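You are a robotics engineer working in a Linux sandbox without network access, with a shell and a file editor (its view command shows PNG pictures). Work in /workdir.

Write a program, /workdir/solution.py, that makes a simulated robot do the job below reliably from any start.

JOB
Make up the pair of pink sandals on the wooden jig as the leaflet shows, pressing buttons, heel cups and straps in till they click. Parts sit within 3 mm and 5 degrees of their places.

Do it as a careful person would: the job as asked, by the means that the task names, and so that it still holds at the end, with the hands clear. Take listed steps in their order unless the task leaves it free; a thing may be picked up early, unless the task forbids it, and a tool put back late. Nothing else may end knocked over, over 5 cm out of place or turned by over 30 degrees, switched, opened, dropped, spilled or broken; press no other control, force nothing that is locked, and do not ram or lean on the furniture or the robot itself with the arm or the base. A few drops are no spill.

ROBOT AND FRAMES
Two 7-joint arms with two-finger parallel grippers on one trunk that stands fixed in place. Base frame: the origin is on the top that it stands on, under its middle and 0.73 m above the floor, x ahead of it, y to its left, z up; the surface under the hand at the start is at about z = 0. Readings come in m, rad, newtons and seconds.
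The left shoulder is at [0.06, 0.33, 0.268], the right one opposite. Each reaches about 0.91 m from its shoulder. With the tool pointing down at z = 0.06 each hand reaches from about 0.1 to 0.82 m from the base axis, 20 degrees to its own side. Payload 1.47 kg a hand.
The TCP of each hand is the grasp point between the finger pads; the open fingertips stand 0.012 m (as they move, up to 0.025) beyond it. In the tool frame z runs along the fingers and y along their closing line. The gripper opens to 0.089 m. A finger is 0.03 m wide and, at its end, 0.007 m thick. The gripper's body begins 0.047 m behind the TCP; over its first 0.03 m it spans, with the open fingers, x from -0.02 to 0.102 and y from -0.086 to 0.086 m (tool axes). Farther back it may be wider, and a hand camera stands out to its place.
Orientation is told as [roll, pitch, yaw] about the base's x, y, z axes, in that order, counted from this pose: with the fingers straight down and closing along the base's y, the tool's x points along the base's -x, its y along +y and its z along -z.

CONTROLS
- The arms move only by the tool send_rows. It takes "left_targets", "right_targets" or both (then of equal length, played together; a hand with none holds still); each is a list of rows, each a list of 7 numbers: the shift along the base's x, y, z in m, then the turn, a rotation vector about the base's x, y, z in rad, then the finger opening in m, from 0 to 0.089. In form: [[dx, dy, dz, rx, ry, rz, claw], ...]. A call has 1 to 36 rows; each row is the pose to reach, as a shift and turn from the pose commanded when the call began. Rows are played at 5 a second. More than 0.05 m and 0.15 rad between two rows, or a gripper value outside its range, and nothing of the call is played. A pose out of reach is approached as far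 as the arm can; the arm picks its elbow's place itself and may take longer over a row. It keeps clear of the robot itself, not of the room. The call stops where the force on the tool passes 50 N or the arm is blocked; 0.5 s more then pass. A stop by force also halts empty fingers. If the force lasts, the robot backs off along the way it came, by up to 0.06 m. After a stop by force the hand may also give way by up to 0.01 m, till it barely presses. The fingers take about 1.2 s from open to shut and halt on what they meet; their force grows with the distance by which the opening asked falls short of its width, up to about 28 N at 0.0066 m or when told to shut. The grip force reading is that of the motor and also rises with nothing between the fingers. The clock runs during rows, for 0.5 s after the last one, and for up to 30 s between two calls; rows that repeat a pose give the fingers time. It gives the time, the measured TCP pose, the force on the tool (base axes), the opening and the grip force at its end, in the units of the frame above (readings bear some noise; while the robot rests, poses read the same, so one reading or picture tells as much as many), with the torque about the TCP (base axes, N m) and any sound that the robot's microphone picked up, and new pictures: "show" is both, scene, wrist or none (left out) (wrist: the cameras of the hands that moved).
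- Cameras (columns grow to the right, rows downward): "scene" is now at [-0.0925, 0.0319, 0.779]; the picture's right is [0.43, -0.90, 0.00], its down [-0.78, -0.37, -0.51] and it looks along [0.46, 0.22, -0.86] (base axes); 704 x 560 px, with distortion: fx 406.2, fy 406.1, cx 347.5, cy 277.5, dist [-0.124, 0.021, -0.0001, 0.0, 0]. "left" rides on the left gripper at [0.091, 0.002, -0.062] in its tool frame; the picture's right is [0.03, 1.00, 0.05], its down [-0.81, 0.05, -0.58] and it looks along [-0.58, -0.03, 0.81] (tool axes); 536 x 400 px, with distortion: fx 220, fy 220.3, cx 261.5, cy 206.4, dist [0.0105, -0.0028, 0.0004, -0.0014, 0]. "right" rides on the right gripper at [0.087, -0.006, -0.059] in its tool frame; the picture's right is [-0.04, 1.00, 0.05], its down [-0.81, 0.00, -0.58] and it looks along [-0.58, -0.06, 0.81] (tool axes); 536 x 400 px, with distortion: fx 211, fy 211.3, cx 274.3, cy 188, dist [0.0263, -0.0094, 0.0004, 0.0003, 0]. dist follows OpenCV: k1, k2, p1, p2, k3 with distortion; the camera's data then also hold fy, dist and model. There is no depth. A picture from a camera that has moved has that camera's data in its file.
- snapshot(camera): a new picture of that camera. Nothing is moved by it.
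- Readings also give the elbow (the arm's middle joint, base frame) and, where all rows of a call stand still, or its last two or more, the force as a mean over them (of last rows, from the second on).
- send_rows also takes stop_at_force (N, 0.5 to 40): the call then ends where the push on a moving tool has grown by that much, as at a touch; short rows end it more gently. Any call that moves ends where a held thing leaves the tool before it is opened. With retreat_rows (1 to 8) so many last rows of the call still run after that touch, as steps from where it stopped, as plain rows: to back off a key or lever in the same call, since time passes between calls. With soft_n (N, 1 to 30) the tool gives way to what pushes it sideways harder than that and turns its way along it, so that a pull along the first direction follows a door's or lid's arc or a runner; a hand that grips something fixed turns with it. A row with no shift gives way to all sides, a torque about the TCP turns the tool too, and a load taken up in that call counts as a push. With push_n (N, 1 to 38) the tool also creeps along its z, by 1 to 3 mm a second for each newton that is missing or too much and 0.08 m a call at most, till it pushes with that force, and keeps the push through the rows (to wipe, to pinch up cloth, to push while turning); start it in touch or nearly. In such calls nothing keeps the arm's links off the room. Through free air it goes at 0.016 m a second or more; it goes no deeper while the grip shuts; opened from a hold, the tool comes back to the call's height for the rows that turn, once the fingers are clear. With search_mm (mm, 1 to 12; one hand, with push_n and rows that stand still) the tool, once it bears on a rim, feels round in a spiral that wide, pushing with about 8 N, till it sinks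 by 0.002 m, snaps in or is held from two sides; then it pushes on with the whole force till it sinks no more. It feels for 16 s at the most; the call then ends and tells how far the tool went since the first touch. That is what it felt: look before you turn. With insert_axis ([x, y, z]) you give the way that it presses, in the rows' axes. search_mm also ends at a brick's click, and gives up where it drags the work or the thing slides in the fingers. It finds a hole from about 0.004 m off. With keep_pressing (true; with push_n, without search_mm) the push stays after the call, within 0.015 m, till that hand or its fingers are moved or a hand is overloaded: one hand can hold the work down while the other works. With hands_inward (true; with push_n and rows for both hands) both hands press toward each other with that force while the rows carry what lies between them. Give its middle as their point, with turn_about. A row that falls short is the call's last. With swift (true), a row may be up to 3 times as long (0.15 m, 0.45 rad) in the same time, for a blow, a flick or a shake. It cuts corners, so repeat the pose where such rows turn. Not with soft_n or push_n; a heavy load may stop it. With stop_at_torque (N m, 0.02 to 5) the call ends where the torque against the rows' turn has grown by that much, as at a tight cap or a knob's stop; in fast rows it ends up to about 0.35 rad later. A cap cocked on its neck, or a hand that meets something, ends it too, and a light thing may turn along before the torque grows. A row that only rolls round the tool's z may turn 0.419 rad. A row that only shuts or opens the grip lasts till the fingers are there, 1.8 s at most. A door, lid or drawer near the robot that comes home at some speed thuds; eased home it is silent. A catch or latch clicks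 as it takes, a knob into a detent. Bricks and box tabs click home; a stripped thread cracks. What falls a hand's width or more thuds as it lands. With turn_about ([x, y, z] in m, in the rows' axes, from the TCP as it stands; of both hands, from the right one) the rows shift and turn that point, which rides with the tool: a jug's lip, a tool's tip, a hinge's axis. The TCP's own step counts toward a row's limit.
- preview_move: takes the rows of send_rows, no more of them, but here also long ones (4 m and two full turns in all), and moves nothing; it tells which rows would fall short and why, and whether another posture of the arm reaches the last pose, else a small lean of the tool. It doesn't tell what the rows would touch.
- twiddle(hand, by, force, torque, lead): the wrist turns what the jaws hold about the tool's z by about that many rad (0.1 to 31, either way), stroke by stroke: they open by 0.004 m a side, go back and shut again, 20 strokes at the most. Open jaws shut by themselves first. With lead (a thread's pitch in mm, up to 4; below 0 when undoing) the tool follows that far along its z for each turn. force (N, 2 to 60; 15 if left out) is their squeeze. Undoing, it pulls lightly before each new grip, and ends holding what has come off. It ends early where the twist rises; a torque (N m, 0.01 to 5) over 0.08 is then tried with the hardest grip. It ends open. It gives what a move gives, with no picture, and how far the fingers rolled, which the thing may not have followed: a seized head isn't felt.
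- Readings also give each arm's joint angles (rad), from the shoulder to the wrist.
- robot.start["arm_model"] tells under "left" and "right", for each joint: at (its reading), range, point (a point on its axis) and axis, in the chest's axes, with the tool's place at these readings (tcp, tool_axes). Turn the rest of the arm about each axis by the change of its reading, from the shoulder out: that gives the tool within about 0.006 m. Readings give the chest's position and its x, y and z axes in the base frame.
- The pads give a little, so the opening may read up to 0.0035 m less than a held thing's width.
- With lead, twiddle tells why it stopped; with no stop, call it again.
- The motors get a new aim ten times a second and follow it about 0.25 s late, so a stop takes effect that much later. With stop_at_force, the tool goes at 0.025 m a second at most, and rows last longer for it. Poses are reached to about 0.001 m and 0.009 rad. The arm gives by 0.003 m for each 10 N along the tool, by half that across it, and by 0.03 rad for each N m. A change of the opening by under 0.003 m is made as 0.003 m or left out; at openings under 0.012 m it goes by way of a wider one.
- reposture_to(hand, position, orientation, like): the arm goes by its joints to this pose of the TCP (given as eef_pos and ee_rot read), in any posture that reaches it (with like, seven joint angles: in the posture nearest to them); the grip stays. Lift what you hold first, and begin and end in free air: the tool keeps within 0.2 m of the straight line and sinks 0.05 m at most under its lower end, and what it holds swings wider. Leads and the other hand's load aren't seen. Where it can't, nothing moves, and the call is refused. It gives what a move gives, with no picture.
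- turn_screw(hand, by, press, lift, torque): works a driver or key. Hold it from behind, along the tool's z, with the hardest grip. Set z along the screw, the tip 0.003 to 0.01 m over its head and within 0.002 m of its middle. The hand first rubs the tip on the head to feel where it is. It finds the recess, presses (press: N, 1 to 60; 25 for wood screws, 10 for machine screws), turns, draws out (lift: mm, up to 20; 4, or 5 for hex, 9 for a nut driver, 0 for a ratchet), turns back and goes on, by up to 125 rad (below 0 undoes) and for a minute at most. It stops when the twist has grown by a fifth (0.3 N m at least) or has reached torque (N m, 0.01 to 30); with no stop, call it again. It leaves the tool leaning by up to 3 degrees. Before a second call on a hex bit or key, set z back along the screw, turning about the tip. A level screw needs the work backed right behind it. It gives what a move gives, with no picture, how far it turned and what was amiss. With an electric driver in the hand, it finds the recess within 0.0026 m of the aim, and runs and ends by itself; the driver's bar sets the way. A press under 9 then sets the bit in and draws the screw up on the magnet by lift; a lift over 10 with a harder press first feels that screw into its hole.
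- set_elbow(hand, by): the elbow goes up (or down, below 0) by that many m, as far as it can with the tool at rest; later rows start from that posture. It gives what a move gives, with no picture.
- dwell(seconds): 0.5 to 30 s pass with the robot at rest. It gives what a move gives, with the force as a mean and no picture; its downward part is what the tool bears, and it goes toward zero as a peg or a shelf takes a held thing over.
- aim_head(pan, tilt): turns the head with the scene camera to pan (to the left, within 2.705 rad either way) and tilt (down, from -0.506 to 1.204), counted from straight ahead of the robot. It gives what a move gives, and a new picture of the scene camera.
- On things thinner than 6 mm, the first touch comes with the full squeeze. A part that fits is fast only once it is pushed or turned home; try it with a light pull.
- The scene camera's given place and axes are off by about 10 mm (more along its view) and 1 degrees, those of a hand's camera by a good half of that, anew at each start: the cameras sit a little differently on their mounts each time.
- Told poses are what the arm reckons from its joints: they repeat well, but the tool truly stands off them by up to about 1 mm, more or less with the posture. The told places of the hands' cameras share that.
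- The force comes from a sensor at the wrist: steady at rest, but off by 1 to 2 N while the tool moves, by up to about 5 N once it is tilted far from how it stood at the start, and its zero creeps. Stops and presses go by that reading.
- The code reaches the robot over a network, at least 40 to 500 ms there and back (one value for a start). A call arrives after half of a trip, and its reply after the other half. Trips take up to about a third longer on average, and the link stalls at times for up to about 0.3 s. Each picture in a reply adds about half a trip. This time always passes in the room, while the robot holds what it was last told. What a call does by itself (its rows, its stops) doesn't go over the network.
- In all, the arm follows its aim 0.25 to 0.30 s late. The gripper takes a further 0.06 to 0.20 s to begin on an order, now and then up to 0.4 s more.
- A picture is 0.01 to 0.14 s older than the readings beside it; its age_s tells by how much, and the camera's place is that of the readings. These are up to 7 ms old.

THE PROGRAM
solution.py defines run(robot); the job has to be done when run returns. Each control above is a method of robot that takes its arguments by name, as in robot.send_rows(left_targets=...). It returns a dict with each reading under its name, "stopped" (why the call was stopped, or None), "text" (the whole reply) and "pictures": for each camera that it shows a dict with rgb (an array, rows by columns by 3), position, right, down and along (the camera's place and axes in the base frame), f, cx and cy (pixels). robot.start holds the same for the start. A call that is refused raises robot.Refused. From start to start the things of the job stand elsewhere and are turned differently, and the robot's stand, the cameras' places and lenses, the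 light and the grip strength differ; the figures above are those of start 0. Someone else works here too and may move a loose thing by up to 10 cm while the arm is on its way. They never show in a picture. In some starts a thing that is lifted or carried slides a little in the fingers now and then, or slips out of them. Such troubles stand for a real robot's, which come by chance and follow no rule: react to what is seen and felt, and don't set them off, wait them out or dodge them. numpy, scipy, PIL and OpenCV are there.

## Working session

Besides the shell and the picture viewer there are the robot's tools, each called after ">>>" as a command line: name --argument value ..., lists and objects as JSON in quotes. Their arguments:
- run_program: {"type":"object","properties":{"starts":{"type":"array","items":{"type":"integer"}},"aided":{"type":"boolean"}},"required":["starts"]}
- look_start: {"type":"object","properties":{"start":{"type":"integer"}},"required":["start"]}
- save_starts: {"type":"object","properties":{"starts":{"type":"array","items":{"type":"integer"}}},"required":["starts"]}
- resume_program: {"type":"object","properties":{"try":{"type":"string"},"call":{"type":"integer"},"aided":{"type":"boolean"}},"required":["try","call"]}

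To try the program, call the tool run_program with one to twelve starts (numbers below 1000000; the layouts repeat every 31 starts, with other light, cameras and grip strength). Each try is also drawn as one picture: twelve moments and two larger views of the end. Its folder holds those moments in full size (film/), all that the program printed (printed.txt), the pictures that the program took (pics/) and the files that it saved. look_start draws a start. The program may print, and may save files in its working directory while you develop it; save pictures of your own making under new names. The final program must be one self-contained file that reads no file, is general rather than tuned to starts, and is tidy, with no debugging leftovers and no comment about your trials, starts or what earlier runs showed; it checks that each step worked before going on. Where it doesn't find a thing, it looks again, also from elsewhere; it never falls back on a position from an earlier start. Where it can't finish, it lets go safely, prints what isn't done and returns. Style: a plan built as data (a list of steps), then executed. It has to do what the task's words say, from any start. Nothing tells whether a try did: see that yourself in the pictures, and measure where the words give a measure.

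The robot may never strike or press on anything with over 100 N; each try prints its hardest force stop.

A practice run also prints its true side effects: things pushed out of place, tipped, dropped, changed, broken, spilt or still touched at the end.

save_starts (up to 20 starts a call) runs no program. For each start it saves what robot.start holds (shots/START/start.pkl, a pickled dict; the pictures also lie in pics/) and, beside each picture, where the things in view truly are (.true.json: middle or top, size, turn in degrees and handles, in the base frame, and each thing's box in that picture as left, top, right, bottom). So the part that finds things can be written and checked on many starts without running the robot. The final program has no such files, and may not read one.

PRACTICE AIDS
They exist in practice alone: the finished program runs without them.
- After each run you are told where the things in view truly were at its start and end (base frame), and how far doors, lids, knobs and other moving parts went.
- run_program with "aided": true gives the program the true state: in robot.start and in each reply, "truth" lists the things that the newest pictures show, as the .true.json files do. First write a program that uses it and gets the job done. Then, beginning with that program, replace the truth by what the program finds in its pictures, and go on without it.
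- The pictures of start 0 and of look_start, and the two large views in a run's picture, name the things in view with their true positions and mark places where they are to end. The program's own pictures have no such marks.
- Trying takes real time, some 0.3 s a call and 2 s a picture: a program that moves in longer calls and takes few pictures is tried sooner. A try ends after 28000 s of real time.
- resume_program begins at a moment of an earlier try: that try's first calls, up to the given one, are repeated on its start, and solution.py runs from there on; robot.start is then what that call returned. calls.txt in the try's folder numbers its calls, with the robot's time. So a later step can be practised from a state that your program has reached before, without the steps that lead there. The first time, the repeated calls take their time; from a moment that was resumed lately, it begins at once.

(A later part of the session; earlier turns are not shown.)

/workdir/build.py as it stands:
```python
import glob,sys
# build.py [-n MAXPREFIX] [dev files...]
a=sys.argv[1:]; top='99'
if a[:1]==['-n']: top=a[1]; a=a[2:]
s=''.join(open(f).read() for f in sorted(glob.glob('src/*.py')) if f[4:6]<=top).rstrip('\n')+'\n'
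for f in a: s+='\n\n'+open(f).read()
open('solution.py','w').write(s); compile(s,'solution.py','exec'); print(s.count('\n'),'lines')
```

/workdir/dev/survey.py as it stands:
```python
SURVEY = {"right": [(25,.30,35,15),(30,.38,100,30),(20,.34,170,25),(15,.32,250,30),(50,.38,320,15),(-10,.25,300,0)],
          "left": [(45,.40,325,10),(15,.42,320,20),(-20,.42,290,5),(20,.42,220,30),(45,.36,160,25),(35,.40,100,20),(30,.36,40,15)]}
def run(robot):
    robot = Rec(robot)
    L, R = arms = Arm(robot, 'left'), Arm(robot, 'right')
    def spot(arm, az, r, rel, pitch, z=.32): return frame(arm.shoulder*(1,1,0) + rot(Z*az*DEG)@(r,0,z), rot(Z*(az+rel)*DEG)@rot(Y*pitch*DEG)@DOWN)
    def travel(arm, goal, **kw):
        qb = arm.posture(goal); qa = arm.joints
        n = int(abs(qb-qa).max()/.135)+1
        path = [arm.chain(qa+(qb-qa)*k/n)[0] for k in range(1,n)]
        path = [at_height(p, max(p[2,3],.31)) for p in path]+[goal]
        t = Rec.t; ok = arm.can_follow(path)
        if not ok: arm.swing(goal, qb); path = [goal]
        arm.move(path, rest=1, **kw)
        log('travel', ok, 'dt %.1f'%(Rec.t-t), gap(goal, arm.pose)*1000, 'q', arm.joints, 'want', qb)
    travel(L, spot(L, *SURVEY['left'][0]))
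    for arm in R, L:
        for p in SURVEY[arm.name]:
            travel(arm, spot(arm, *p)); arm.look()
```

>>> run_program --starts '[34,36,39,43,48,49,50,56,57,61,38,44]' --aided true

```text
start 34: the program crashed; ended at 0 s after 0 calls; force stops 0; side effects: none; picture: runs/012_start34/film.png
truly, at the start (base frame, m): left black outsole middle [0.32, 0.23, 0.015], turned -157.0 degrees; left cork midsole middle [0.179, 0.684, 0.004], turned -156.0 degrees; left cream footbed middle [0.196, 0.807, 0.002], turned -4.0 degrees; right black outsole middle [0.278, 0.57, 0.015], turned 168.0 degrees; right cork midsole middle [0.323, 0.131, 0.004], turned 4.0 degrees; right cream footbed middle [0.267, -0.007, 0.002], turned 12.0 degrees; teal cushion button middle [0.242, 0.437, 0.002], turned 74.0 degrees; teal cushion button middle [0.125, 0.199, 0.002], turned 171.0 degrees; pink heel cup middle [0.444, 0.609, 0.022], turned 4.0 degrees; pink buckle strap middle [0.517, 0.821, 0.007], turned 21.0 degrees; pink flower strap middle [0.558, 0.72, 0.007], turned -144.0 degrees; teal cushion button middle [0.242, 0.34, 0.002], turned -41.0 degrees; teal cushion button middle [0.189, 0.468, 0.002], turned 167.0 degrees; pink heel cup middle [0.576, 0.139, 0.018], turned -16.0 degrees; pink buckle strap middle [0.185, 0.138, 0.007], turned -90.0 degrees; pink flower strap middle [0.64, 0.049, 0.007], turned 138.0 degrees
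truly, at the end (base frame, m): left black outsole middle [0.32, 0.23, 0.015], turned -157.0 degrees; left cork midsole middle [0.179, 0.684, 0.004], turned -156.0 degrees; left cream footbed middle [0.196, 0.807, 0.002], turned -4.0 degrees; right black outsole middle [0.278, 0.57, 0.015], turned 168.0 degrees; right cork midsole middle [0.323, 0.131, 0.004], turned 4.0 degrees; right cream footbed middle [0.267, -0.007, 0.002], turned 12.0 degrees; teal cushion button middle [0.242, 0.437, 0.002], turned 74.0 degrees; teal cushion button middle [0.125, 0.199, 0.002], turned 171.0 degrees; pink heel cup middle [0.444, 0.609, 0.022], turned 4.0 degrees; pink buckle strap middle [0.517, 0.821, 0.007], turned 21.0 degrees; pink flower strap middle [0.558, 0.72, 0.007], turned -144.0 degrees; teal cushion button middle [0.242, 0.34, 0.002], turned -41.0 degrees; teal cushion button middle [0.189, 0.468, 0.002], turned 167.0 degrees; pink heel cup middle [0.576, 0.139, 0.018], turned -16.0 degrees; pink buckle strap middle [0.185, 0.138, 0.007], turned -90.0 degrees; pink flower strap middle [0.64, 0.049, 0.007], turned 138.0 degrees
Traceback (most recent call last):
  File "solution.py", line 672, in run
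    robot = Rec(robot)
            ^^^
NameError: name 'Rec' is not defined

start 36: the program crashed; ended at 0 s after 0 calls; force stops 0; side effects: none; picture: runs/012_start36/film.png
truly, at the start (base frame, m): left black outsole middle [0.334, 0.156, 0.011], turned -13.0 degrees; left cork midsole middle [0.338, 0.272, 0.0], turned 11.0 degrees; left cream footbed middle [0.35, 0.379, -0.002], turned -18.0 degrees; right black outsole middle [0.244, -0.197, 0.011], turned -18.0 degrees; right cork midsole middle [0.137, -0.019, 0.0], turned -111.0 degrees; right cream footbed middle [0.234, -0.369, -0.002], turned -20.0 degrees; teal cushion button middle [0.147, 0.116, -0.002], turned 88.0 degrees; teal cushion button middle [0.164, 0.283, -0.002], turned -115.0 degrees; pink heel cup middle [0.722, 0.269, 0.013], turned 72.0 degrees; pink buckle strap middle [0.624, 0.207, 0.003], turned -174.0 degrees; pink flower strap middle [0.547, 0.313, 0.018], turned -13.0 degrees; teal cushion button middle [0.185, -0.261, -0.002], turned -156.0 degrees; teal cushion button middle [0.256, -0.046, -0.002], turned 108.0 degrees; pink heel cup middle [0.457, -0.366, 0.013], turned -49.0 degrees; pink buckle strap middle [0.534, -0.444, 0.003], turned -174.0 degrees; pink flower strap middle [0.292, -0.289, 0.003], turned -161.0 degrees
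truly, at the end (base frame, m): left black outsole middle [0.334, 0.156, 0.011], turned -13.0 degrees; left cork midsole middle [0.338, 0.272, 0.0], turned 11.0 degrees; left cream footbed middle [0.35, 0.379, -0.002], turned -18.0 degrees; right black outsole middle [0.244, -0.197, 0.011], turned -18.0 degrees; right cork midsole middle [0.137, -0.019, 0.0], turned -111.0 degrees; right cream footbed middle [0.234, -0.369, -0.002], turned -20.0 degrees; teal cushion button middle [0.147, 0.116, -0.002], turned 88.0 degrees; teal cushion button middle [0.164, 0.283, -0.002], turned -115.0 degrees; pink heel cup middle [0.722, 0.269, 0.013], turned 72.0 degrees; pink buckle strap middle [0.624, 0.207, 0.003], turned -174.0 degrees; pink flower strap middle [0.547, 0.313, 0.018], turned -13.0 degrees; teal cushion button middle [0.185, -0.261, -0.002], turned -156.0 degrees; teal cushion button middle [0.256, -0.046, -0.002], turned 108.0 degrees; pink heel cup middle [0.457, -0.366, 0.013], turned -49.0 degrees; pink buckle strap middle [0.534, -0.444, 0.003], turned -174.0 degrees; pink flower strap middle [0.292, -0.289, 0.003], turned -161.0 degrees
Traceback (most recent call last):
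  File "solution.py", line 672, in run
    robot = Rec(robot)
            ^^^
NameError: name 'Rec' is not defined

start 39: the program crashed; ended at 0 s after 0 calls; force stops 0; side effects: none; picture: runs/012_start39/film.png
truly, at the start (base frame, m): left black outsole middle [0.273, 0.434, 0.019], turned 24.0 degrees; left cork midsole middle [0.407, 0.552, 0.007], turned -11.0 degrees; left cream footbed middle [0.241, -0.106, 0.005], turned -178.0 degrees; right black outsole middle [0.369, 0.101, 0.019], turned -17.0 degrees; right cork midsole middle [0.355, -0.009, 0.007], turned -10.0 degrees; right cream footbed middle [0.404, 0.663, 0.005], turned 157.0 degrees; teal cushion button middle [0.519, 0.407, 0.005], turned 88.0 degrees; teal cushion button middle [0.41, 0.414, 0.005], turned 122.0 degrees; pink heel cup middle [0.577, 0.431, 0.026], turned -11.0 degrees; pink buckle strap middle [0.794, 0.536, 0.01], turned 2.0 degrees; pink flower strap middle [0.711, 0.519, 0.01], turned 173.0 degrees; teal cushion button middle [0.215, 0.26, 0.005], turned 99.0 degrees; teal cushion button middle [0.294, 0.343, 0.005], turned 169.0 degrees; pink heel cup middle [0.506, 0.06, 0.026], turned -11.0 degrees; pink buckle strap middle [0.546, -0.056, 0.027], turned -18.0 degrees; pink flower strap middle [0.606, -0.147, 0.01], turned 72.0 degrees
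truly, at the end (base frame, m): left black outsole middle [0.273, 0.434, 0.019], turned 24.0 degrees; left cork midsole middle [0.407, 0.552, 0.007], turned -11.0 degrees; left cream footbed middle [0.241, -0.106, 0.005], turned -178.0 degrees; right black outsole middle [0.369, 0.101, 0.019], turned -17.0 degrees; right cork midsole middle [0.355, -0.009, 0.007], turned -10.0 degrees; right cream footbed middle [0.404, 0.663, 0.005], turned 157.0 degrees; teal cushion button middle [0.519, 0.407, 0.005], turned 88.0 degrees; teal cushion button middle [0.41, 0.414, 0.005], turned 122.0 degrees; pink heel cup middle [0.577, 0.431, 0.026], turned -11.0 degrees; pink buckle strap middle [0.794, 0.536, 0.01], turned 2.0 degrees; pink flower strap middle [0.711, 0.519, 0.01], turned 173.0 degrees; teal cushion button middle [0.215, 0.26, 0.005], turned 99.0 degrees; teal cushion button middle [0.294, 0.343, 0.005], turned 169.0 degrees; pink heel cup middle [0.506, 0.06, 0.026], turned -11.0 degrees; pink buckle strap middle [0.546, -0.056, 0.027], turned -18.0 degrees; pink flower strap middle [0.606, -0.147, 0.01], turned 72.0 degrees
Traceback (most recent call last):
  File "solution.py", line 672, in run
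    robot = Rec(robot)
            ^^^
NameError: name 'Rec' is not defined

start 43: the program crashed; ended at 0 s after 0 calls; force stops 0; side effects: none; picture: runs/012_start43/film.png
truly, at the start (base frame, m): left black outsole middle [0.297, 0.235, 0.008], turned 4.0 degrees; left cork midsole middle [0.22, 0.317, -0.003], turned 26.0 degrees; left cream footbed middle [0.252, 0.438, -0.005], turned 5.0 degrees; right black outsole middle [0.305, -0.113, 0.008], turned -13.0 degrees; right cork midsole middle [0.315, -0.229, -0.003], turned 28.0 degrees; right cream footbed middle [0.233, -0.347, -0.005], turned -12.0 degrees; teal cushion button middle [0.136, 0.196, -0.005], turned 27.0 degrees; teal cushion button middle [0.103, 0.054, -0.005], turned -72.0 degrees; pink heel cup middle [0.434, 0.257, 0.015], turned 4.0 degrees; pink buckle strap middle [0.561, 0.427, 0.0], turned -120.0 degrees; pink flower strap middle [0.515, 0.354, 0.0], turned -51.0 degrees; teal cushion button middle [0.162, -0.036, -0.005], turned 145.0 degrees; teal cushion button middle [0.087, -0.027, -0.005], turned 81.0 degrees; pink heel cup middle [0.575, -0.184, 0.011], turned 128.0 degrees; pink buckle strap middle [0.491, -0.381, 0.0], turned -144.0 degrees; pink flower strap middle [0.657, -0.298, 0.0], turned 82.0 degrees
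truly, at the end (base frame, m): left black outsole middle [0.297, 0.235, 0.008], turned 4.0 degrees; left cork midsole middle [0.22, 0.317, -0.003], turned 26.0 degrees; left cream footbed middle [0.252, 0.438, -0.005], turned 5.0 degrees; right black outsole middle [0.305, -0.113, 0.008], turned -13.0 degrees; right cork midsole middle [0.315, -0.229, -0.003], turned 28.0 degrees; right cream footbed middle [0.233, -0.347, -0.005], turned -12.0 degrees; teal cushion button middle [0.136, 0.196, -0.005], turned 27.0 degrees; teal cushion button middle [0.103, 0.054, -0.005], turned -72.0 degrees; pink heel cup middle [0.434, 0.257, 0.015], turned 4.0 degrees; pink buckle strap middle [0.561, 0.427, 0.0], turned -120.0 degrees; pink flower strap middle [0.515, 0.354, 0.0], turned -51.0 degrees; teal cushion button middle [0.162, -0.036, -0.005], turned 145.0 degrees; teal cushion button middle [0.087, -0.027, -0.005], turned 81.0 degrees; pink heel cup middle [0.575, -0.184, 0.011], turned 128.0 degrees; pink buckle strap middle [0.491, -0.381, 0.0], turned -144.0 degrees; pink flower strap middle [0.657, -0.298, 0.0], turned 82.0 degrees
Traceback (most recent call last):
  File "solution.py", line 672, in run
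    robot = Rec(robot)
            ^^^
NameError: name 'Rec' is not defined

start 48: the program crashed; ended at 0 s after 0 calls; force stops 0; side effects: none; picture: runs/012_start48/film.png
truly, at the start (base frame, m): left black outsole middle [0.448, 0.567, 0.017], turned -8.0 degrees; left cork midsole middle [0.507, 0.767, 0.006], turned 168.0 degrees; left cream footbed middle [0.391, 0.67, 0.004], turned 4.0 degrees; right black outsole middle [0.384, 0.213, 0.017], turned -15.0 degrees; right cork midsole middle [0.37, 0.115, 0.006], turned -18.0 degrees; right cream footbed middle [0.255, 0.011, 0.004], turned -5.0 degrees; teal cushion button middle [0.245, 0.344, 0.004], turned -2.0 degrees; teal cushion button middle [0.268, 0.566, 0.004], turned 29.0 degrees; pink heel cup middle [0.603, 0.561, 0.024], turned -11.0 degrees; pink buckle strap middle [0.752, 0.612, 0.008], turned -27.0 degrees; pink flower strap middle [0.771, 0.707, 0.009], turned -82.0 degrees; teal cushion button middle [0.32, 0.408, 0.004], turned -120.0 degrees; teal cushion button middle [0.237, 0.439, 0.004], turned 74.0 degrees; pink heel cup middle [0.659, -0.004, 0.02], turned -1.0 degrees; pink buckle strap middle [0.677, 0.087, 0.008], turned 152.0 degrees; pink flower strap middle [0.143, 0.198, 0.009], turned -124.0 degrees
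truly, at the end (base frame, m): left black outsole middle [0.448, 0.567, 0.017], turned -8.0 degrees; left cork midsole middle [0.507, 0.767, 0.006], turned 168.0 degrees; left cream footbed middle [0.391, 0.67, 0.004], turned 4.0 degrees; right black outsole middle [0.384, 0.213, 0.017], turned -15.0 degrees; right cork midsole middle [0.37, 0.115, 0.006], turned -18.0 degrees; right cream footbed middle [0.255, 0.011, 0.004], turned -5.0 degrees; teal cushion button middle [0.245, 0.344, 0.004], turned -2.0 degrees; teal cushion button middle [0.268, 0.566, 0.004], turned 29.0 degrees; pink heel cup middle [0.603, 0.561, 0.024], turned -11.0 degrees; pink buckle strap middle [0.752, 0.612, 0.008], turned -27.0 degrees; pink flower strap middle [0.771, 0.707, 0.009], turned -82.0 degrees; teal cushion button middle [0.32, 0.408, 0.004], turned -120.0 degrees; teal cushion button middle [0.237, 0.439, 0.004], turned 74.0 degrees; pink heel cup middle [0.659, -0.004, 0.02], turned -1.0 degrees; pink buckle strap middle [0.677, 0.087, 0.008], turned 152.0 degrees; pink flower strap middle [0.143, 0.198, 0.009], turned -124.0 degrees
Traceback (most recent call last):
  File "solution.py", line 672, in run
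    robot = Rec(robot)
            ^^^
NameError: name 'Rec' is not defined

start 49: the program crashed; ended at 0 s after 0 calls; force stops 0; side effects: none; picture: runs/012_start49/film.png
truly, at the start (base frame, m): left black outsole middle [0.248, -0.066, 0.011], turned -173.0 degrees; left cork midsole middle [0.227, 0.412, -0.002], turned 8.0 degrees; left cream footbed middle [0.219, 0.515, -0.004], turned 4.0 degrees; right black outsole middle [0.226, 0.289, 0.011], turned 3.0 degrees; right cork midsole middle [0.313, -0.285, -0.002], turned -14.0 degrees; right cream footbed middle [0.192, -0.202, -0.004], turned -164.0 degrees; teal cushion button middle [0.123, 0.197, -0.003], turned 9.0 degrees; teal cushion button middle [0.027, 0.211, -0.003], turned -43.0 degrees; pink heel cup middle [0.475, 0.458, 0.013], turned 124.0 degrees; pink buckle strap middle [0.572, 0.519, 0.002], turned 110.0 degrees; pink flower strap middle [0.391, 0.514, 0.018], turned 7.0 degrees; teal cushion button middle [0.172, 0.003, -0.003], turned 171.0 degrees; teal cushion button middle [0.161, 0.152, -0.003], turned 130.0 degrees; pink heel cup middle [0.628, -0.196, 0.013], turned 68.0 degrees; pink buckle strap middle [0.379, -0.064, 0.002], turned -179.0 degrees; pink flower strap middle [0.623, -0.113, 0.002], turned 174.0 degrees
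truly, at the end (base frame, m): left black outsole middle [0.248, -0.066, 0.011], turned -173.0 degrees; left cork midsole middle [0.227, 0.412, -0.002], turned 8.0 degrees; left cream footbed middle [0.219, 0.515, -0.004], turned 4.0 degrees; right black outsole middle [0.226, 0.289, 0.011], turned 3.0 degrees; right cork midsole middle [0.313, -0.285, -0.002], turned -14.0 degrees; right cream footbed middle [0.192, -0.202, -0.004], turned -164.0 degrees; teal cushion button middle [0.123, 0.197, -0.003], turned 9.0 degrees; teal cushion button middle [0.027, 0.211, -0.003], turned -43.0 degrees; pink heel cup middle [0.475, 0.458, 0.013], turned 124.0 degrees; pink buckle strap middle [0.572, 0.519, 0.002], turned 110.0 degrees; pink flower strap middle [0.391, 0.514, 0.018], turned 7.0 degrees; teal cushion button middle [0.172, 0.003, -0.003], turned 171.0 degrees; teal cushion button middle [0.161, 0.152, -0.003], turned 130.0 degrees; pink heel cup middle [0.628, -0.196, 0.013], turned 68.0 degrees; pink buckle strap middle [0.379, -0.064, 0.002], turned -179.0 degrees; pink flower strap middle [0.623, -0.113, 0.002], turned 174.0 degrees
Traceback (most recent call last):
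  File "solution.py", line 672, in run
    robot = Rec(robot)
            ^^^
NameError: name 'Rec' is not defined

start 50: the program crashed; ended at 0 s after 0 calls; force stops 0; side effects: none; picture: runs/012_start50/film.png
truly, at the start (base frame, m): left black outsole middle [0.294, 0.205, 0.011], turned -19.0 degrees; left cork midsole middle [0.336, 0.297, 0.0], turned -11.0 degrees; left cream footbed middle [0.352, 0.403, -0.002], turned 13.0 degrees; right black outsole middle [0.291, -0.136, 0.011], turned 10.0 degrees; right cork midsole middle [0.307, -0.261, 0.0], turned 1.0 degrees; right cream footbed middle [0.333, -0.347, -0.002], turned 2.0 degrees; teal cushion button middle [0.259, 0.114, -0.002], turned -83.0 degrees; teal cushion button middle [0.294, -0.045, -0.002], turned 148.0 degrees; pink heel cup middle [0.502, 0.224, 0.018], turned -3.0 degrees; pink buckle strap middle [0.638, 0.29, 0.003], turned 178.0 degrees; pink flower strap middle [0.629, 0.404, 0.003], turned -168.0 degrees; teal cushion button middle [0.198, -0.024, -0.002], turned -65.0 degrees; teal cushion button middle [0.158, 0.225, -0.002], turned 132.0 degrees; pink heel cup middle [0.554, -0.279, 0.013], turned -95.0 degrees; pink buckle strap middle [0.352, -0.424, 0.003], turned 163.0 degrees; pink flower strap middle [0.574, -0.36, 0.003], turned 52.0 degrees
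truly, at the end (base frame, m): left black outsole middle [0.294, 0.205, 0.011], turned -19.0 degrees; left cork midsole middle [0.336, 0.297, 0.0], turned -11.0 degrees; left cream footbed middle [0.352, 0.403, -0.002], turned 13.0 degrees; right black outsole middle [0.291, -0.136, 0.011], turned 10.0 degrees; right cork midsole middle [0.307, -0.261, 0.0], turned 1.0 degrees; right cream footbed middle [0.333, -0.347, -0.002], turned 2.0 degrees; teal cushion button middle [0.259, 0.114, -0.002], turned -83.0 degrees; teal cushion button middle [0.294, -0.045, -0.002], turned 148.0 degrees; pink heel cup middle [0.502, 0.224, 0.018], turned -3.0 degrees; pink buckle strap middle [0.638, 0.29, 0.003], turned 178.0 degrees; pink flower strap middle [0.629, 0.404, 0.003], turned -168.0 degrees; teal cushion button middle [0.198, -0.024, -0.002], turned -65.0 degrees; teal cushion button middle [0.158, 0.225, -0.002], turned 132.0 degrees; pink heel cup middle [0.554, -0.279, 0.013], turned -95.0 degrees; pink buckle strap middle [0.352, -0.424, 0.003], turned 163.0 degrees; pink flower strap middle [0.574, -0.36, 0.003], turned 52.0 degrees
Traceback (most recent call last):
  File "solution.py", line 672, in run
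    robot = Rec(robot)
            ^^^
NameError: name 'Rec' is not defined

start 56: the program crashed; ended at 0 s after 0 calls; force stops 0; side effects: none; picture: runs/012_start56/film.png
truly, at the start (base frame, m): left black outsole middle [0.336, 0.181, 0.008], turned 26.0 degrees; left cork midsole middle [0.357, 0.296, -0.003], turned -8.0 degrees; left cream footbed middle [0.2, -0.383, -0.005], turned 165.0 degrees; right black outsole middle [0.303, -0.196, 0.008], turned -15.0 degrees; right cork midsole middle [0.234, -0.282, -0.003], turned -15.0 degrees; right cream footbed middle [0.295, 0.407, -0.005], turned 173.0 degrees; teal cushion button middle [0.223, 0.03, -0.005], turned -40.0 degrees; teal cushion button middle [0.183, -0.063, -0.005], turned 30.0 degrees; pink heel cup middle [0.101, 0.173, 0.01], turned 8.0 degrees; pink buckle strap middle [0.612, 0.221, 0.0], turned 156.0 degrees; pink flower strap middle [0.588, 0.341, 0.0], turned 180.0 degrees; teal cushion button middle [0.167, 0.083, -0.005], turned -38.0 degrees; teal cushion button middle [0.258, -0.034, -0.005], turned -95.0 degrees; pink heel cup middle [0.581, -0.308, 0.01], turned -42.0 degrees; pink buckle strap middle [0.43, -0.292, 0.02], turned -8.0 degrees; pink flower strap middle [0.567, -0.462, 0.0], turned -47.0 degrees
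truly, at the end (base frame, m): left black outsole middle [0.336, 0.181, 0.008], turned 26.0 degrees; left cork midsole middle [0.357, 0.296, -0.003], turned -8.0 degrees; left cream footbed middle [0.2, -0.383, -0.005], turned 165.0 degrees; right black outsole middle [0.303, -0.196, 0.008], turned -15.0 degrees; right cork midsole middle [0.234, -0.282, -0.003], turned -15.0 degrees; right cream footbed middle [0.295, 0.407, -0.005], turned 173.0 degrees; teal cushion button middle [0.223, 0.03, -0.005], turned -40.0 degrees; teal cushion button middle [0.183, -0.063, -0.005], turned 30.0 degrees; pink heel cup middle [0.101, 0.173, 0.01], turned 8.0 degrees; pink buckle strap middle [0.612, 0.221, 0.0], turned 156.0 degrees; pink flower strap middle [0.588, 0.341, 0.0], turned 180.0 degrees; teal cushion button middle [0.167, 0.083, -0.005], turned -38.0 degrees; teal cushion button middle [0.258, -0.034, -0.005], turned -95.0 degrees; pink heel cup middle [0.581, -0.308, 0.01], turned -42.0 degrees; pink buckle strap middle [0.43, -0.292, 0.02], turned -8.0 degrees; pink flower strap middle [0.567, -0.462, 0.0], turned -47.0 degrees
Traceback (most recent call last):
  File "solution.py", line 672, in run
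    robot = Rec(robot)
            ^^^
NameError: name 'Rec' is not defined

start 57: the program crashed; ended at 0 s after 0 calls; force stops 0; side effects: none; picture: runs/012_start57/film.png
truly, at the start (base frame, m): left black outsole middle [0.245, 0.654, 0.016], turned 8.0 degrees; left cork midsole middle [0.164, 0.738, 0.004], turned 9.0 degrees; left cream footbed middle [0.278, 0.061, 0.002], turned -139.0 degrees; right black outsole middle [0.286, 0.296, 0.016], turned 1.0 degrees; right cork midsole middle [0.299, 0.188, 0.004], turned 12.0 degrees; right cream footbed middle [0.202, 0.856, 0.002], turned -178.0 degrees; teal cushion button middle [0.006, 0.525, 0.002], turned 21.0 degrees; teal cushion button middle [0.15, 0.561, 0.002], turned -7.0 degrees; pink heel cup middle [0.064, 0.513, 0.019], turned 19.0 degrees; pink buckle strap middle [0.491, 0.824, 0.007], turned -32.0 degrees; pink flower strap middle [0.376, 0.853, 0.023], turned 6.0 degrees; teal cushion button middle [0.076, 0.624, 0.002], turned -138.0 degrees; teal cushion button middle [0.151, 0.442, 0.002], turned 55.0 degrees; pink heel cup middle [0.429, 0.298, 0.023], turned 6.0 degrees; pink buckle strap middle [0.443, 0.214, 0.029], turned 6.0 degrees; pink flower strap middle [0.571, 0.21, 0.008], turned -48.0 degrees
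truly, at the end (base frame, m): left black outsole middle [0.245, 0.654, 0.016], turned 8.0 degrees; left cork midsole middle [0.164, 0.738, 0.004], turned 9.0 degrees; left cream footbed middle [0.278, 0.061, 0.002], turned -139.0 degrees; right black outsole middle [0.286, 0.296, 0.016], turned 1.0 degrees; right cork midsole middle [0.299, 0.188, 0.004], turned 12.0 degrees; right cream footbed middle [0.202, 0.856, 0.002], turned -178.0 degrees; teal cushion button middle [0.006, 0.525, 0.002], turned 21.0 degrees; teal cushion button middle [0.15, 0.561, 0.002], turned -7.0 degrees; pink heel cup middle [0.064, 0.513, 0.019], turned 19.0 degrees; pink buckle strap middle [0.491, 0.824, 0.007], turned -32.0 degrees; pink flower strap middle [0.376, 0.853, 0.023], turned 6.0 degrees; teal cushion button middle [0.076, 0.624, 0.002], turned -138.0 degrees; teal cushion button middle [0.151, 0.442, 0.002], turned 55.0 degrees; pink heel cup middle [0.429, 0.298, 0.023], turned 6.0 degrees; pink buckle strap middle [0.443, 0.214, 0.029], turned 6.0 degrees; pink flower strap middle [0.571, 0.21, 0.008], turned -48.0 degrees
Traceback (most recent call last):
  File "solution.py", line 672, in run
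    robot = Rec(robot)
            ^^^
NameError: name 'Rec' is not defined

start 61: the program crashed; ended at 0 s after 0 calls; force stops 0; side effects: none; picture: runs/012_start61/film.png
truly, at the start (base frame, m): left black outsole middle [0.202, 0.432, 0.01], turned -6.0 degrees; left cork midsole middle [0.237, -0.107, -0.002], turned -25.0 degrees; left cream footbed middle [0.455, 0.648, -0.004], turned -4.0 degrees; right black outsole middle [0.211, 0.266, 0.01], turned -112.0 degrees; right cork midsole middle [0.335, 0.009, -0.002], turned 168.0 degrees; right cream footbed middle [0.42, 0.549, -0.004], turned 170.0 degrees; teal cushion button middle [0.359, 0.097, -0.004], turned -67.0 degrees; teal cushion button middle [0.223, 0.503, -0.004], turned 138.0 degrees; pink heel cup middle [0.496, 0.431, 0.013], turned -122.0 degrees; pink buckle strap middle [0.616, 0.681, 0.001], turned 136.0 degrees; pink flower strap middle [0.765, 0.54, 0.002], turned -100.0 degrees; teal cushion button middle [0.287, 0.268, -0.004], turned 50.0 degrees; teal cushion button middle [0.082, 0.162, -0.004], turned 39.0 degrees; pink heel cup middle [0.487, 0.056, 0.018], turned -14.0 degrees; pink buckle strap middle [0.282, 0.141, 0.001], turned 127.0 degrees; pink flower strap middle [0.529, -0.142, 0.002], turned -87.0 degrees
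truly, at the end (base frame, m): left black outsole middle [0.202, 0.432, 0.01], turned -6.0 degrees; left cork midsole middle [0.237, -0.107, -0.002], turned -25.0 degrees; left cream footbed middle [0.455, 0.648, -0.004], turned -4.0 degrees; right black outsole middle [0.211, 0.266, 0.01], turned -112.0 degrees; right cork midsole middle [0.335, 0.009, -0.002], turned 168.0 degrees; right cream footbed middle [0.42, 0.549, -0.004], turned 170.0 degrees; teal cushion button middle [0.359, 0.097, -0.004], turned -67.0 degrees; teal cushion button middle [0.223, 0.503, -0.004], turned 138.0 degrees; pink heel cup middle [0.496, 0.431, 0.013], turned -122.0 degrees; pink buckle strap middle [0.616, 0.681, 0.001], turned 136.0 degrees; pink flower strap middle [0.765, 0.54, 0.002], turned -100.0 degrees; teal cushion button middle [0.287, 0.268, -0.004], turned 50.0 degrees; teal cushion button middle [0.082, 0.162, -0.004], turned 39.0 degrees; pink heel cup middle [0.487, 0.056, 0.018], turned -14.0 degrees; pink buckle strap middle [0.282, 0.141, 0.001], turned 127.0 degrees; pink flower strap middle [0.529, -0.142, 0.002], turned -87.0 degrees
Traceback (most recent call last):
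  File "solution.py", line 672, in run
    robot = Rec(robot)
            ^^^
NameError: name 'Rec' is not defined

start 38: the program crashed; ended at 0 s after 0 calls; force stops 0; side effects: none; picture: runs/012_start38/film.png
truly, at the start (base frame, m): left black outsole middle [0.347, 0.242, 0.014], turned 33.0 degrees; left cork midsole middle [0.254, 0.14, 0.003], turned 179.0 degrees; left cream footbed middle [0.339, 0.808, 0.001], turned -11.0 degrees; right black outsole middle [0.338, 0.581, 0.014], turned -14.0 degrees; right cork midsole middle [0.304, 0.023, 0.003], turned -1.0 degrees; right cream footbed middle [0.328, 0.677, 0.001], turned 168.0 degrees; teal cushion button middle [0.185, 0.552, 0.001], turned 5.0 degrees; teal cushion button middle [0.269, 0.425, 0.001], turned -91.0 degrees; pink heel cup middle [0.501, 0.612, 0.021], turned -4.0 degrees; pink buckle strap middle [0.511, 0.689, 0.026], turned -4.0 degrees; pink flower strap middle [0.569, 0.717, 0.009], turned 22.0 degrees; teal cushion button middle [0.192, 0.409, 0.001], turned -139.0 degrees; teal cushion button middle [0.196, 0.361, 0.001], turned 75.0 degrees; pink heel cup middle [0.562, 0.088, 0.016], turned 63.0 degrees; pink buckle strap middle [0.475, 0.14, 0.026], turned -4.0 degrees; pink flower strap middle [0.562, 0.004, 0.006], turned -136.0 degrees
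truly, at the end (base frame, m): left black outsole middle [0.347, 0.242, 0.014], turned 33.0 degrees; left cork midsole middle [0.254, 0.14, 0.003], turned 179.0 degrees; left cream footbed middle [0.339, 0.808, 0.001], turned -11.0 degrees; right black outsole middle [0.338, 0.581, 0.014], turned -14.0 degrees; right cork midsole middle [0.304, 0.023, 0.003], turned -1.0 degrees; right cream footbed middle [0.328, 0.677, 0.001], turned 168.0 degrees; teal cushion button middle [0.185, 0.552, 0.001], turned 5.0 degrees; teal cushion button middle [0.269, 0.425, 0.001], turned -91.0 degrees; pink heel cup middle [0.501, 0.612, 0.021], turned -4.0 degrees; pink buckle strap middle [0.511, 0.689, 0.026], turned -4.0 degrees; pink flower strap middle [0.569, 0.717, 0.009], turned 22.0 degrees; teal cushion button middle [0.192, 0.409, 0.001], turned -139.0 degrees; teal cushion button middle [0.196, 0.361, 0.001], turned 75.0 degrees; pink heel cup middle [0.562, 0.088, 0.016], turned 63.0 degrees; pink buckle strap middle [0.475, 0.14, 0.026], turned -4.0 degrees; pink flower strap middle [0.562, 0.004, 0.006], turned -136.0 degrees
Traceback (most recent call last):
  File "solution.py", line 672, in run
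    robot = Rec(robot)
            ^^^
NameError: name 'Rec' is not defined

start 44: the program crashed; ended at 0 s after 0 calls; force stops 0; side effects: none; picture: runs/012_start44/film.png
truly, at the start (base frame, m): left black outsole middle [0.332, -0.119, 0.011], turned 18.0 degrees; left cork midsole middle [0.296, 0.349, 0.0], turned 1.0 degrees; left cream footbed middle [0.332, 0.441, -0.002], turned -19.0 degrees; right black outsole middle [0.312, 0.263, 0.011], turned -12.0 degrees; right cork midsole middle [0.195, -0.218, 0.0], turned -11.0 degrees; right cream footbed middle [0.225, -0.338, -0.002], turned 4.0 degrees; teal cushion button middle [0.07, -0.047, -0.002], turned -48.0 degrees; teal cushion button middle [0.236, 0.215, -0.002], turned -66.0 degrees; pink heel cup middle [0.472, 0.263, 0.017], turned -4.0 degrees; pink buckle strap middle [0.593, 0.328, 0.002], turned 37.0 degrees; pink flower strap middle [0.616, 0.432, 0.003], turned 100.0 degrees; teal cushion button middle [0.151, -0.007, -0.002], turned 58.0 degrees; teal cushion button middle [0.183, 0.041, -0.002], turned -4.0 degrees; pink heel cup middle [0.544, -0.191, 0.013], turned -12.0 degrees; pink buckle strap middle [0.446, -0.21, 0.022], turned -4.0 degrees; pink flower strap middle [0.517, -0.317, 0.003], turned 173.0 degrees
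truly, at the end (base frame, m): left black outsole middle [0.332, -0.119, 0.011], turned 18.0 degrees; left cork midsole middle [0.296, 0.349, 0.0], turned 1.0 degrees; left cream footbed middle [0.332, 0.441, -0.002], turned -19.0 degrees; right black outsole middle [0.312, 0.263, 0.011], turned -12.0 degrees; right cork midsole middle [0.195, -0.218, 0.0], turned -11.0 degrees; right cream footbed middle [0.225, -0.338, -0.002], turned 4.0 degrees; teal cushion button middle [0.07, -0.047, -0.002], turned -48.0 degrees; teal cushion button middle [0.236, 0.215, -0.002], turned -66.0 degrees; pink heel cup middle [0.472, 0.263, 0.017], turned -4.0 degrees; pink buckle strap middle [0.593, 0.328, 0.002], turned 37.0 degrees; pink flower strap middle [0.616, 0.432, 0.003], turned 100.0 degrees; teal cushion button middle [0.151, -0.007, -0.002], turned 58.0 degrees; teal cushion button middle [0.183, 0.041, -0.002], turned -4.0 degrees; pink heel cup middle [0.544, -0.191, 0.013], turned -12.0 degrees; pink buckle strap middle [0.446, -0.21, 0.022], turned -4.0 degrees; pink flower strap middle [0.517, -0.317, 0.003], turned 173.0 degrees
Traceback (most recent call last):
  File "solution.py", line 672, in run
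    robot = Rec(robot)
            ^^^
NameError: name 'Rec' is not defined
```

```bash
cd /workdir && rm -rf runs/012_* && cat >> build.py <<'EOF'
import dis,builtins,types
def walk(c):
    yield c
    for k in c.co_consts:
        if isinstance(k,types.CodeType): yield from walk(k)
code=compile(s,'solution.py','exec'); g={'__name__':'x'}; exec(code,g)
miss={i.argval for c in walk(code) for i in dis.get_instructions(c) if i.opname=='LOAD_GLOBAL' and i.argval not in g and not hasattr(builtins,i.argval)}
print('UNDEFINED',miss) if miss else print('names ok', 'run' in g)
EOF
python build.py dev/rec.py dev/survey.py
```

```text
712 lines
names ok True
```

>>> run_program --starts '[34,39,43,56,57,61]' --aided true

```text
start 34: the program ran to its end; ended at 45 s after 42 calls; force stops 0; side effects: none; picture: runs/013_start34/film.png
truly, at the start (base frame, m): left black outsole middle [0.32, 0.23, 0.015], turned -157.0 degrees; left cork midsole middle [0.179, 0.684, 0.004], turned -156.0 degrees; left cream footbed middle [0.196, 0.807, 0.002], turned -4.0 degrees; right black outsole middle [0.278, 0.57, 0.015], turned 168.0 degrees; right cork midsole middle [0.323, 0.131, 0.004], turned 4.0 degrees; right cream footbed middle [0.267, -0.007, 0.002], turned 12.0 degrees; teal cushion button middle [0.242, 0.437, 0.002], turned 74.0 degrees; teal cushion button middle [0.125, 0.199, 0.002], turned 171.0 degrees; pink heel cup middle [0.444, 0.609, 0.022], turned 4.0 degrees; pink buckle strap middle [0.517, 0.821, 0.007], turned 21.0 degrees; pink flower strap middle [0.558, 0.72, 0.007], turned -144.0 degrees; teal cushion button middle [0.242, 0.34, 0.002], turned -41.0 degrees; teal cushion button middle [0.189, 0.468, 0.002], turned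 167.0 degrees; pink heel cup middle [0.576, 0.139, 0.018], turned -16.0 degrees; pink buckle strap middle [0.185, 0.138, 0.007], turned -90.0 degrees; pink flower strap middle [0.64, 0.049, 0.007], turned 138.0 degrees
truly, at the end (base frame, m): left black outsole middle [0.32, 0.23, 0.015], turned -157.0 degrees; left cork midsole middle [0.179, 0.684, 0.004], turned -156.0 degrees; left cream footbed middle [0.196, 0.807, 0.002], turned -4.0 degrees; right black outsole middle [0.278, 0.57, 0.015], turned 168.0 degrees; right cork midsole middle [0.323, 0.131, 0.004], turned 4.0 degrees; right cream footbed middle [0.267, -0.007, 0.002], turned 12.0 degrees; teal cushion button middle [0.242, 0.437, 0.002], turned 74.0 degrees; teal cushion button middle [0.125, 0.199, 0.002], turned 171.0 degrees; pink heel cup middle [0.444, 0.609, 0.022], turned 4.0 degrees; pink buckle strap middle [0.517, 0.821, 0.007], turned 21.0 degrees; pink flower strap middle [0.558, 0.72, 0.007], turned -144.0 degrees; teal cushion button middle [0.242, 0.34, 0.002], turned -41.0 degrees; teal cushion button middle [0.189, 0.468, 0.002], turned 167.0 degrees; pink heel cup middle [0.576, 0.139, 0.018], turned -16.0 degrees; pink buckle strap middle [0.185, 0.138, 0.007], turned -90.0 degrees; pink flower strap middle [0.64, 0.049, 0.007], turned 138.0 degrees

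start 39: the program ran to its end; ended at 44 s after 42 calls; force stops 0; side effects: none; picture: runs/013_start39/film.png
truly, at the start (base frame, m): left black outsole middle [0.273, 0.434, 0.019], turned 24.0 degrees; left cork midsole middle [0.407, 0.552, 0.007], turned -11.0 degrees; left cream footbed middle [0.241, -0.106, 0.005], turned -178.0 degrees; right black outsole middle [0.369, 0.101, 0.019], turned -17.0 degrees; right cork midsole middle [0.355, -0.009, 0.007], turned -10.0 degrees; right cream footbed middle [0.404, 0.663, 0.005], turned 157.0 degrees; teal cushion button middle [0.519, 0.407, 0.005], turned 88.0 degrees; teal cushion button middle [0.41, 0.414, 0.005], turned 122.0 degrees; pink heel cup middle [0.577, 0.431, 0.026], turned -11.0 degrees; pink buckle strap middle [0.794, 0.536, 0.01], turned 2.0 degrees; pink flower strap middle [0.711, 0.519, 0.01], turned 173.0 degrees; teal cushion button middle [0.215, 0.26, 0.005], turned 99.0 degrees; teal cushion button middle [0.294, 0.343, 0.005], turned 169.0 degrees; pink heel cup middle [0.506, 0.06, 0.026], turned -11.0 degrees; pink buckle strap middle [0.546, -0.056, 0.027], turned -18.0 degrees; pink flower strap middle [0.606, -0.147, 0.01], turned 72.0 degrees
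truly, at the end (base frame, m): left black outsole middle [0.273, 0.434, 0.019], turned 24.0 degrees; left cork midsole middle [0.407, 0.552, 0.007], turned -11.0 degrees; left cream footbed middle [0.241, -0.106, 0.005], turned -178.0 degrees; right black outsole middle [0.369, 0.101, 0.019], turned -17.0 degrees; right cork midsole middle [0.355, -0.009, 0.007], turned -10.0 degrees; right cream footbed middle [0.404, 0.663, 0.005], turned 157.0 degrees; teal cushion button middle [0.519, 0.407, 0.005], turned 88.0 degrees; teal cushion button middle [0.41, 0.414, 0.005], turned 122.0 degrees; pink heel cup middle [0.577, 0.431, 0.026], turned -11.0 degrees; pink buckle strap middle [0.794, 0.536, 0.01], turned 2.0 degrees; pink flower strap middle [0.711, 0.519, 0.01], turned 173.0 degrees; teal cushion button middle [0.215, 0.26, 0.005], turned 99.0 degrees; teal cushion button middle [0.294, 0.343, 0.005], turned 169.0 degrees; pink heel cup middle [0.506, 0.06, 0.026], turned -11.0 degrees; pink buckle strap middle [0.546, -0.056, 0.027], turned -18.0 degrees; pink flower strap middle [0.606, -0.147, 0.01], turned 72.0 degrees

start 43: the program ran to its end; ended at 51 s after 43 calls; force stops 0; side effects: none; picture: runs/013_start43/film.png
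truly, at the start (base frame, m): left black outsole middle [0.297, 0.235, 0.008], turned 4.0 degrees; left cork midsole middle [0.22, 0.317, -0.003], turned 26.0 degrees; left cream footbed middle [0.252, 0.438, -0.005], turned 5.0 degrees; right black outsole middle [0.305, -0.113, 0.008], turned -13.0 degrees; right cork midsole middle [0.315, -0.229, -0.003], turned 28.0 degrees; right cream footbed middle [0.233, -0.347, -0.005], turned -12.0 degrees; teal cushion button middle [0.136, 0.196, -0.005], turned 27.0 degrees; teal cushion button middle [0.103, 0.054, -0.005], turned -72.0 degrees; pink heel cup middle [0.434, 0.257, 0.015], turned 4.0 degrees; pink buckle strap middle [0.561, 0.427, 0.0], turned -120.0 degrees; pink flower strap middle [0.515, 0.354, 0.0], turned -51.0 degrees; teal cushion button middle [0.162, -0.036, -0.005], turned 145.0 degrees; teal cushion button middle [0.087, -0.027, -0.005], turned 81.0 degrees; pink heel cup middle [0.575, -0.184, 0.011], turned 128.0 degrees; pink buckle strap middle [0.491, -0.381, 0.0], turned -144.0 degrees; pink flower strap middle [0.657, -0.298, 0.0], turned 82.0 degrees
truly, at the end (base frame, m): left black outsole middle [0.297, 0.235, 0.008], turned 4.0 degrees; left cork midsole middle [0.22, 0.317, -0.003], turned 26.0 degrees; left cream footbed middle [0.252, 0.438, -0.005], turned 5.0 degrees; right black outsole middle [0.305, -0.113, 0.008], turned -13.0 degrees; right cork midsole middle [0.315, -0.229, -0.003], turned 28.0 degrees; right cream footbed middle [0.233, -0.347, -0.005], turned -12.0 degrees; teal cushion button middle [0.136, 0.196, -0.005], turned 27.0 degrees; teal cushion button middle [0.103, 0.054, -0.005], turned -72.0 degrees; pink heel cup middle [0.434, 0.257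, 0.015], turned 4.0 degrees; pink buckle strap middle [0.561, 0.427, 0.0], turned -120.0 degrees; pink flower strap middle [0.515, 0.354, 0.0], turned -51.0 degrees; teal cushion button middle [0.162, -0.036, -0.005], turned 145.0 degrees; teal cushion button middle [0.087, -0.027, -0.005], turned 81.0 degrees; pink heel cup middle [0.575, -0.184, 0.011], turned 128.0 degrees; pink buckle strap middle [0.491, -0.381, 0.0], turned -144.0 degrees; pink flower strap middle [0.657, -0.298, 0.0], turned 82.0 degrees

start 56: the program ran to its end; ended at 67 s after 43 calls; force stops 0; side effects: none; picture: runs/013_start56/film.png
truly, at the start (base frame, m): left black outsole middle [0.336, 0.181, 0.008], turned 26.0 degrees; left cork midsole middle [0.357, 0.296, -0.003], turned -8.0 degrees; left cream footbed middle [0.2, -0.383, -0.005], turned 165.0 degrees; right black outsole middle [0.303, -0.196, 0.008], turned -15.0 degrees; right cork midsole middle [0.234, -0.282, -0.003], turned -15.0 degrees; right cream footbed middle [0.295, 0.407, -0.005], turned 173.0 degrees; teal cushion button middle [0.223, 0.03, -0.005], turned -40.0 degrees; teal cushion button middle [0.183, -0.063, -0.005], turned 30.0 degrees; pink heel cup middle [0.101, 0.173, 0.01], turned 8.0 degrees; pink buckle strap middle [0.612, 0.221, 0.0], turned 156.0 degrees; pink flower strap middle [0.588, 0.341, 0.0], turned 180.0 degrees; teal cushion button middle [0.167, 0.083, -0.005], turned -38.0 degrees; teal cushion button middle [0.258, -0.034, -0.005], turned -95.0 degrees; pink heel cup middle [0.581, -0.308, 0.01], turned -42.0 degrees; pink buckle strap middle [0.43, -0.292, 0.02], turned -8.0 degrees; pink flower strap middle [0.567, -0.462, 0.0], turned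 -47.0 degrees
truly, at the end (base frame, m): left black outsole middle [0.336, 0.181, 0.008], turned 26.0 degrees; left cork midsole middle [0.357, 0.296, -0.003], turned -8.0 degrees; left cream footbed middle [0.2, -0.383, -0.005], turned 165.0 degrees; right black outsole middle [0.303, -0.196, 0.008], turned -15.0 degrees; right cork midsole middle [0.234, -0.282, -0.003], turned -15.0 degrees; right cream footbed middle [0.295, 0.407, -0.005], turned 173.0 degrees; teal cushion button middle [0.223, 0.03, -0.005], turned -40.0 degrees; teal cushion button middle [0.183, -0.063, -0.005], turned 30.0 degrees; pink heel cup middle [0.101, 0.173, 0.01], turned 8.0 degrees; pink buckle strap middle [0.612, 0.221, 0.0], turned 156.0 degrees; pink flower strap middle [0.588, 0.341, 0.0], turned 180.0 degrees; teal cushion button middle [0.167, 0.083, -0.005], turned -38.0 degrees; teal cushion button middle [0.258, -0.034, -0.005], turned -95.0 degrees; pink heel cup middle [0.581, -0.308, 0.01], turned -42.0 degrees; pink buckle strap middle [0.43, -0.292, 0.02], turned -8.0 degrees; pink flower strap middle [0.567, -0.462, 0.0], turned -47.0 degrees

start 57: the program ran to its end; ended at 55 s after 42 calls; force stops 0; side effects: none; picture: runs/013_start57/film.png
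truly, at the start (base frame, m): left black outsole middle [0.245, 0.654, 0.016], turned 8.0 degrees; left cork midsole middle [0.164, 0.738, 0.004], turned 9.0 degrees; left cream footbed middle [0.278, 0.061, 0.002], turned -139.0 degrees; right black outsole middle [0.286, 0.296, 0.016], turned 1.0 degrees; right cork midsole middle [0.299, 0.188, 0.004], turned 12.0 degrees; right cream footbed middle [0.202, 0.856, 0.002], turned -178.0 degrees; teal cushion button middle [0.006, 0.525, 0.002], turned 21.0 degrees; teal cushion button middle [0.15, 0.561, 0.002], turned -7.0 degrees; pink heel cup middle [0.064, 0.513, 0.019], turned 19.0 degrees; pink buckle strap middle [0.491, 0.824, 0.007], turned -32.0 degrees; pink flower strap middle [0.376, 0.853, 0.023], turned 6.0 degrees; teal cushion button middle [0.076, 0.624, 0.002], turned -138.0 degrees; teal cushion button middle [0.151, 0.442, 0.002], turned 55.0 degrees; pink heel cup middle [0.429, 0.298, 0.023], turned 6.0 degrees; pink buckle strap middle [0.443, 0.214, 0.029], turned 6.0 degrees; pink flower strap middle [0.571, 0.21, 0.008], turned -48.0 degrees
truly, at the end (base frame, m): left black outsole middle [0.245, 0.654, 0.016], turned 8.0 degrees; left cork midsole middle [0.164, 0.738, 0.004], turned 9.0 degrees; left cream footbed middle [0.278, 0.061, 0.002], turned -139.0 degrees; right black outsole middle [0.286, 0.296, 0.016], turned 1.0 degrees; right cork midsole middle [0.299, 0.188, 0.004], turned 12.0 degrees; right cream footbed middle [0.202, 0.856, 0.002], turned -178.0 degrees; teal cushion button middle [0.006, 0.525, 0.002], turned 21.0 degrees; teal cushion button middle [0.15, 0.561, 0.002], turned -7.0 degrees; pink heel cup middle [0.064, 0.513, 0.019], turned 19.0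 degrees; pink buckle strap middle [0.491, 0.824, 0.007], turned -32.0 degrees; pink flower strap middle [0.376, 0.853, 0.023], turned 6.0 degrees; teal cushion button middle [0.076, 0.624, 0.002], turned -138.0 degrees; teal cushion button middle [0.151, 0.442, 0.002], turned 55.0 degrees; pink heel cup middle [0.429, 0.298, 0.023], turned 6.0 degrees; pink buckle strap middle [0.443, 0.214, 0.029], turned 6.0 degrees; pink flower strap middle [0.571, 0.21, 0.008], turned -48.0 degrees

start 61: the program ran to its end; ended at 62 s after 42 calls; force stops 0; side effects: none; picture: runs/013_start61/film.png
truly, at the start (base frame, m): left black outsole middle [0.202, 0.432, 0.01], turned -6.0 degrees; left cork midsole middle [0.237, -0.107, -0.002], turned -25.0 degrees; left cream footbed middle [0.455, 0.648, -0.004], turned -4.0 degrees; right black outsole middle [0.211, 0.266, 0.01], turned -112.0 degrees; right cork midsole middle [0.335, 0.009, -0.002], turned 168.0 degrees; right cream footbed middle [0.42, 0.549, -0.004], turned 170.0 degrees; teal cushion button middle [0.359, 0.097, -0.004], turned -67.0 degrees; teal cushion button middle [0.223, 0.503, -0.004], turned 138.0 degrees; pink heel cup middle [0.496, 0.431, 0.013], turned -122.0 degrees; pink buckle strap middle [0.616, 0.681, 0.001], turned 136.0 degrees; pink flower strap middle [0.765, 0.54, 0.002], turned -100.0 degrees; teal cushion button middle [0.287, 0.268, -0.004], turned 50.0 degrees; teal cushion button middle [0.082, 0.162, -0.004], turned 39.0 degrees; pink heel cup middle [0.487, 0.056, 0.018], turned -14.0 degrees; pink buckle strap middle [0.282, 0.141, 0.001], turned 127.0 degrees; pink flower strap middle [0.529, -0.142, 0.002], turned -87.0 degrees
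truly, at the end (base frame, m): left black outsole middle [0.202, 0.432, 0.01], turned -6.0 degrees; left cork midsole middle [0.237, -0.107, -0.002], turned -25.0 degrees; left cream footbed middle [0.455, 0.648, -0.004], turned -4.0 degrees; right black outsole middle [0.211, 0.266, 0.01], turned -112.0 degrees; right cork midsole middle [0.335, 0.009, -0.002], turned 168.0 degrees; right cream footbed middle [0.42, 0.549, -0.004], turned 170.0 degrees; teal cushion button middle [0.359, 0.097, -0.004], turned -67.0 degrees; teal cushion button middle [0.223, 0.503, -0.004], turned 138.0 degrees; pink heel cup middle [0.496, 0.431, 0.013], turned -122.0 degrees; pink buckle strap middle [0.616, 0.681, 0.001], turned 136.0 degrees; pink flower strap middle [0.765, 0.54, 0.002], turned -100.0 degrees; teal cushion button middle [0.287, 0.268, -0.004], turned 50.0 degrees; teal cushion button middle [0.082, 0.162, -0.004], turned 39.0 degrees; pink heel cup middle [0.487, 0.056, 0.018], turned -14.0 degrees; pink buckle strap middle [0.282, 0.141, 0.001], turned 127.0 degrees; pink flower strap middle [0.529, -0.142, 0.002], turned -87.0 degrees
```

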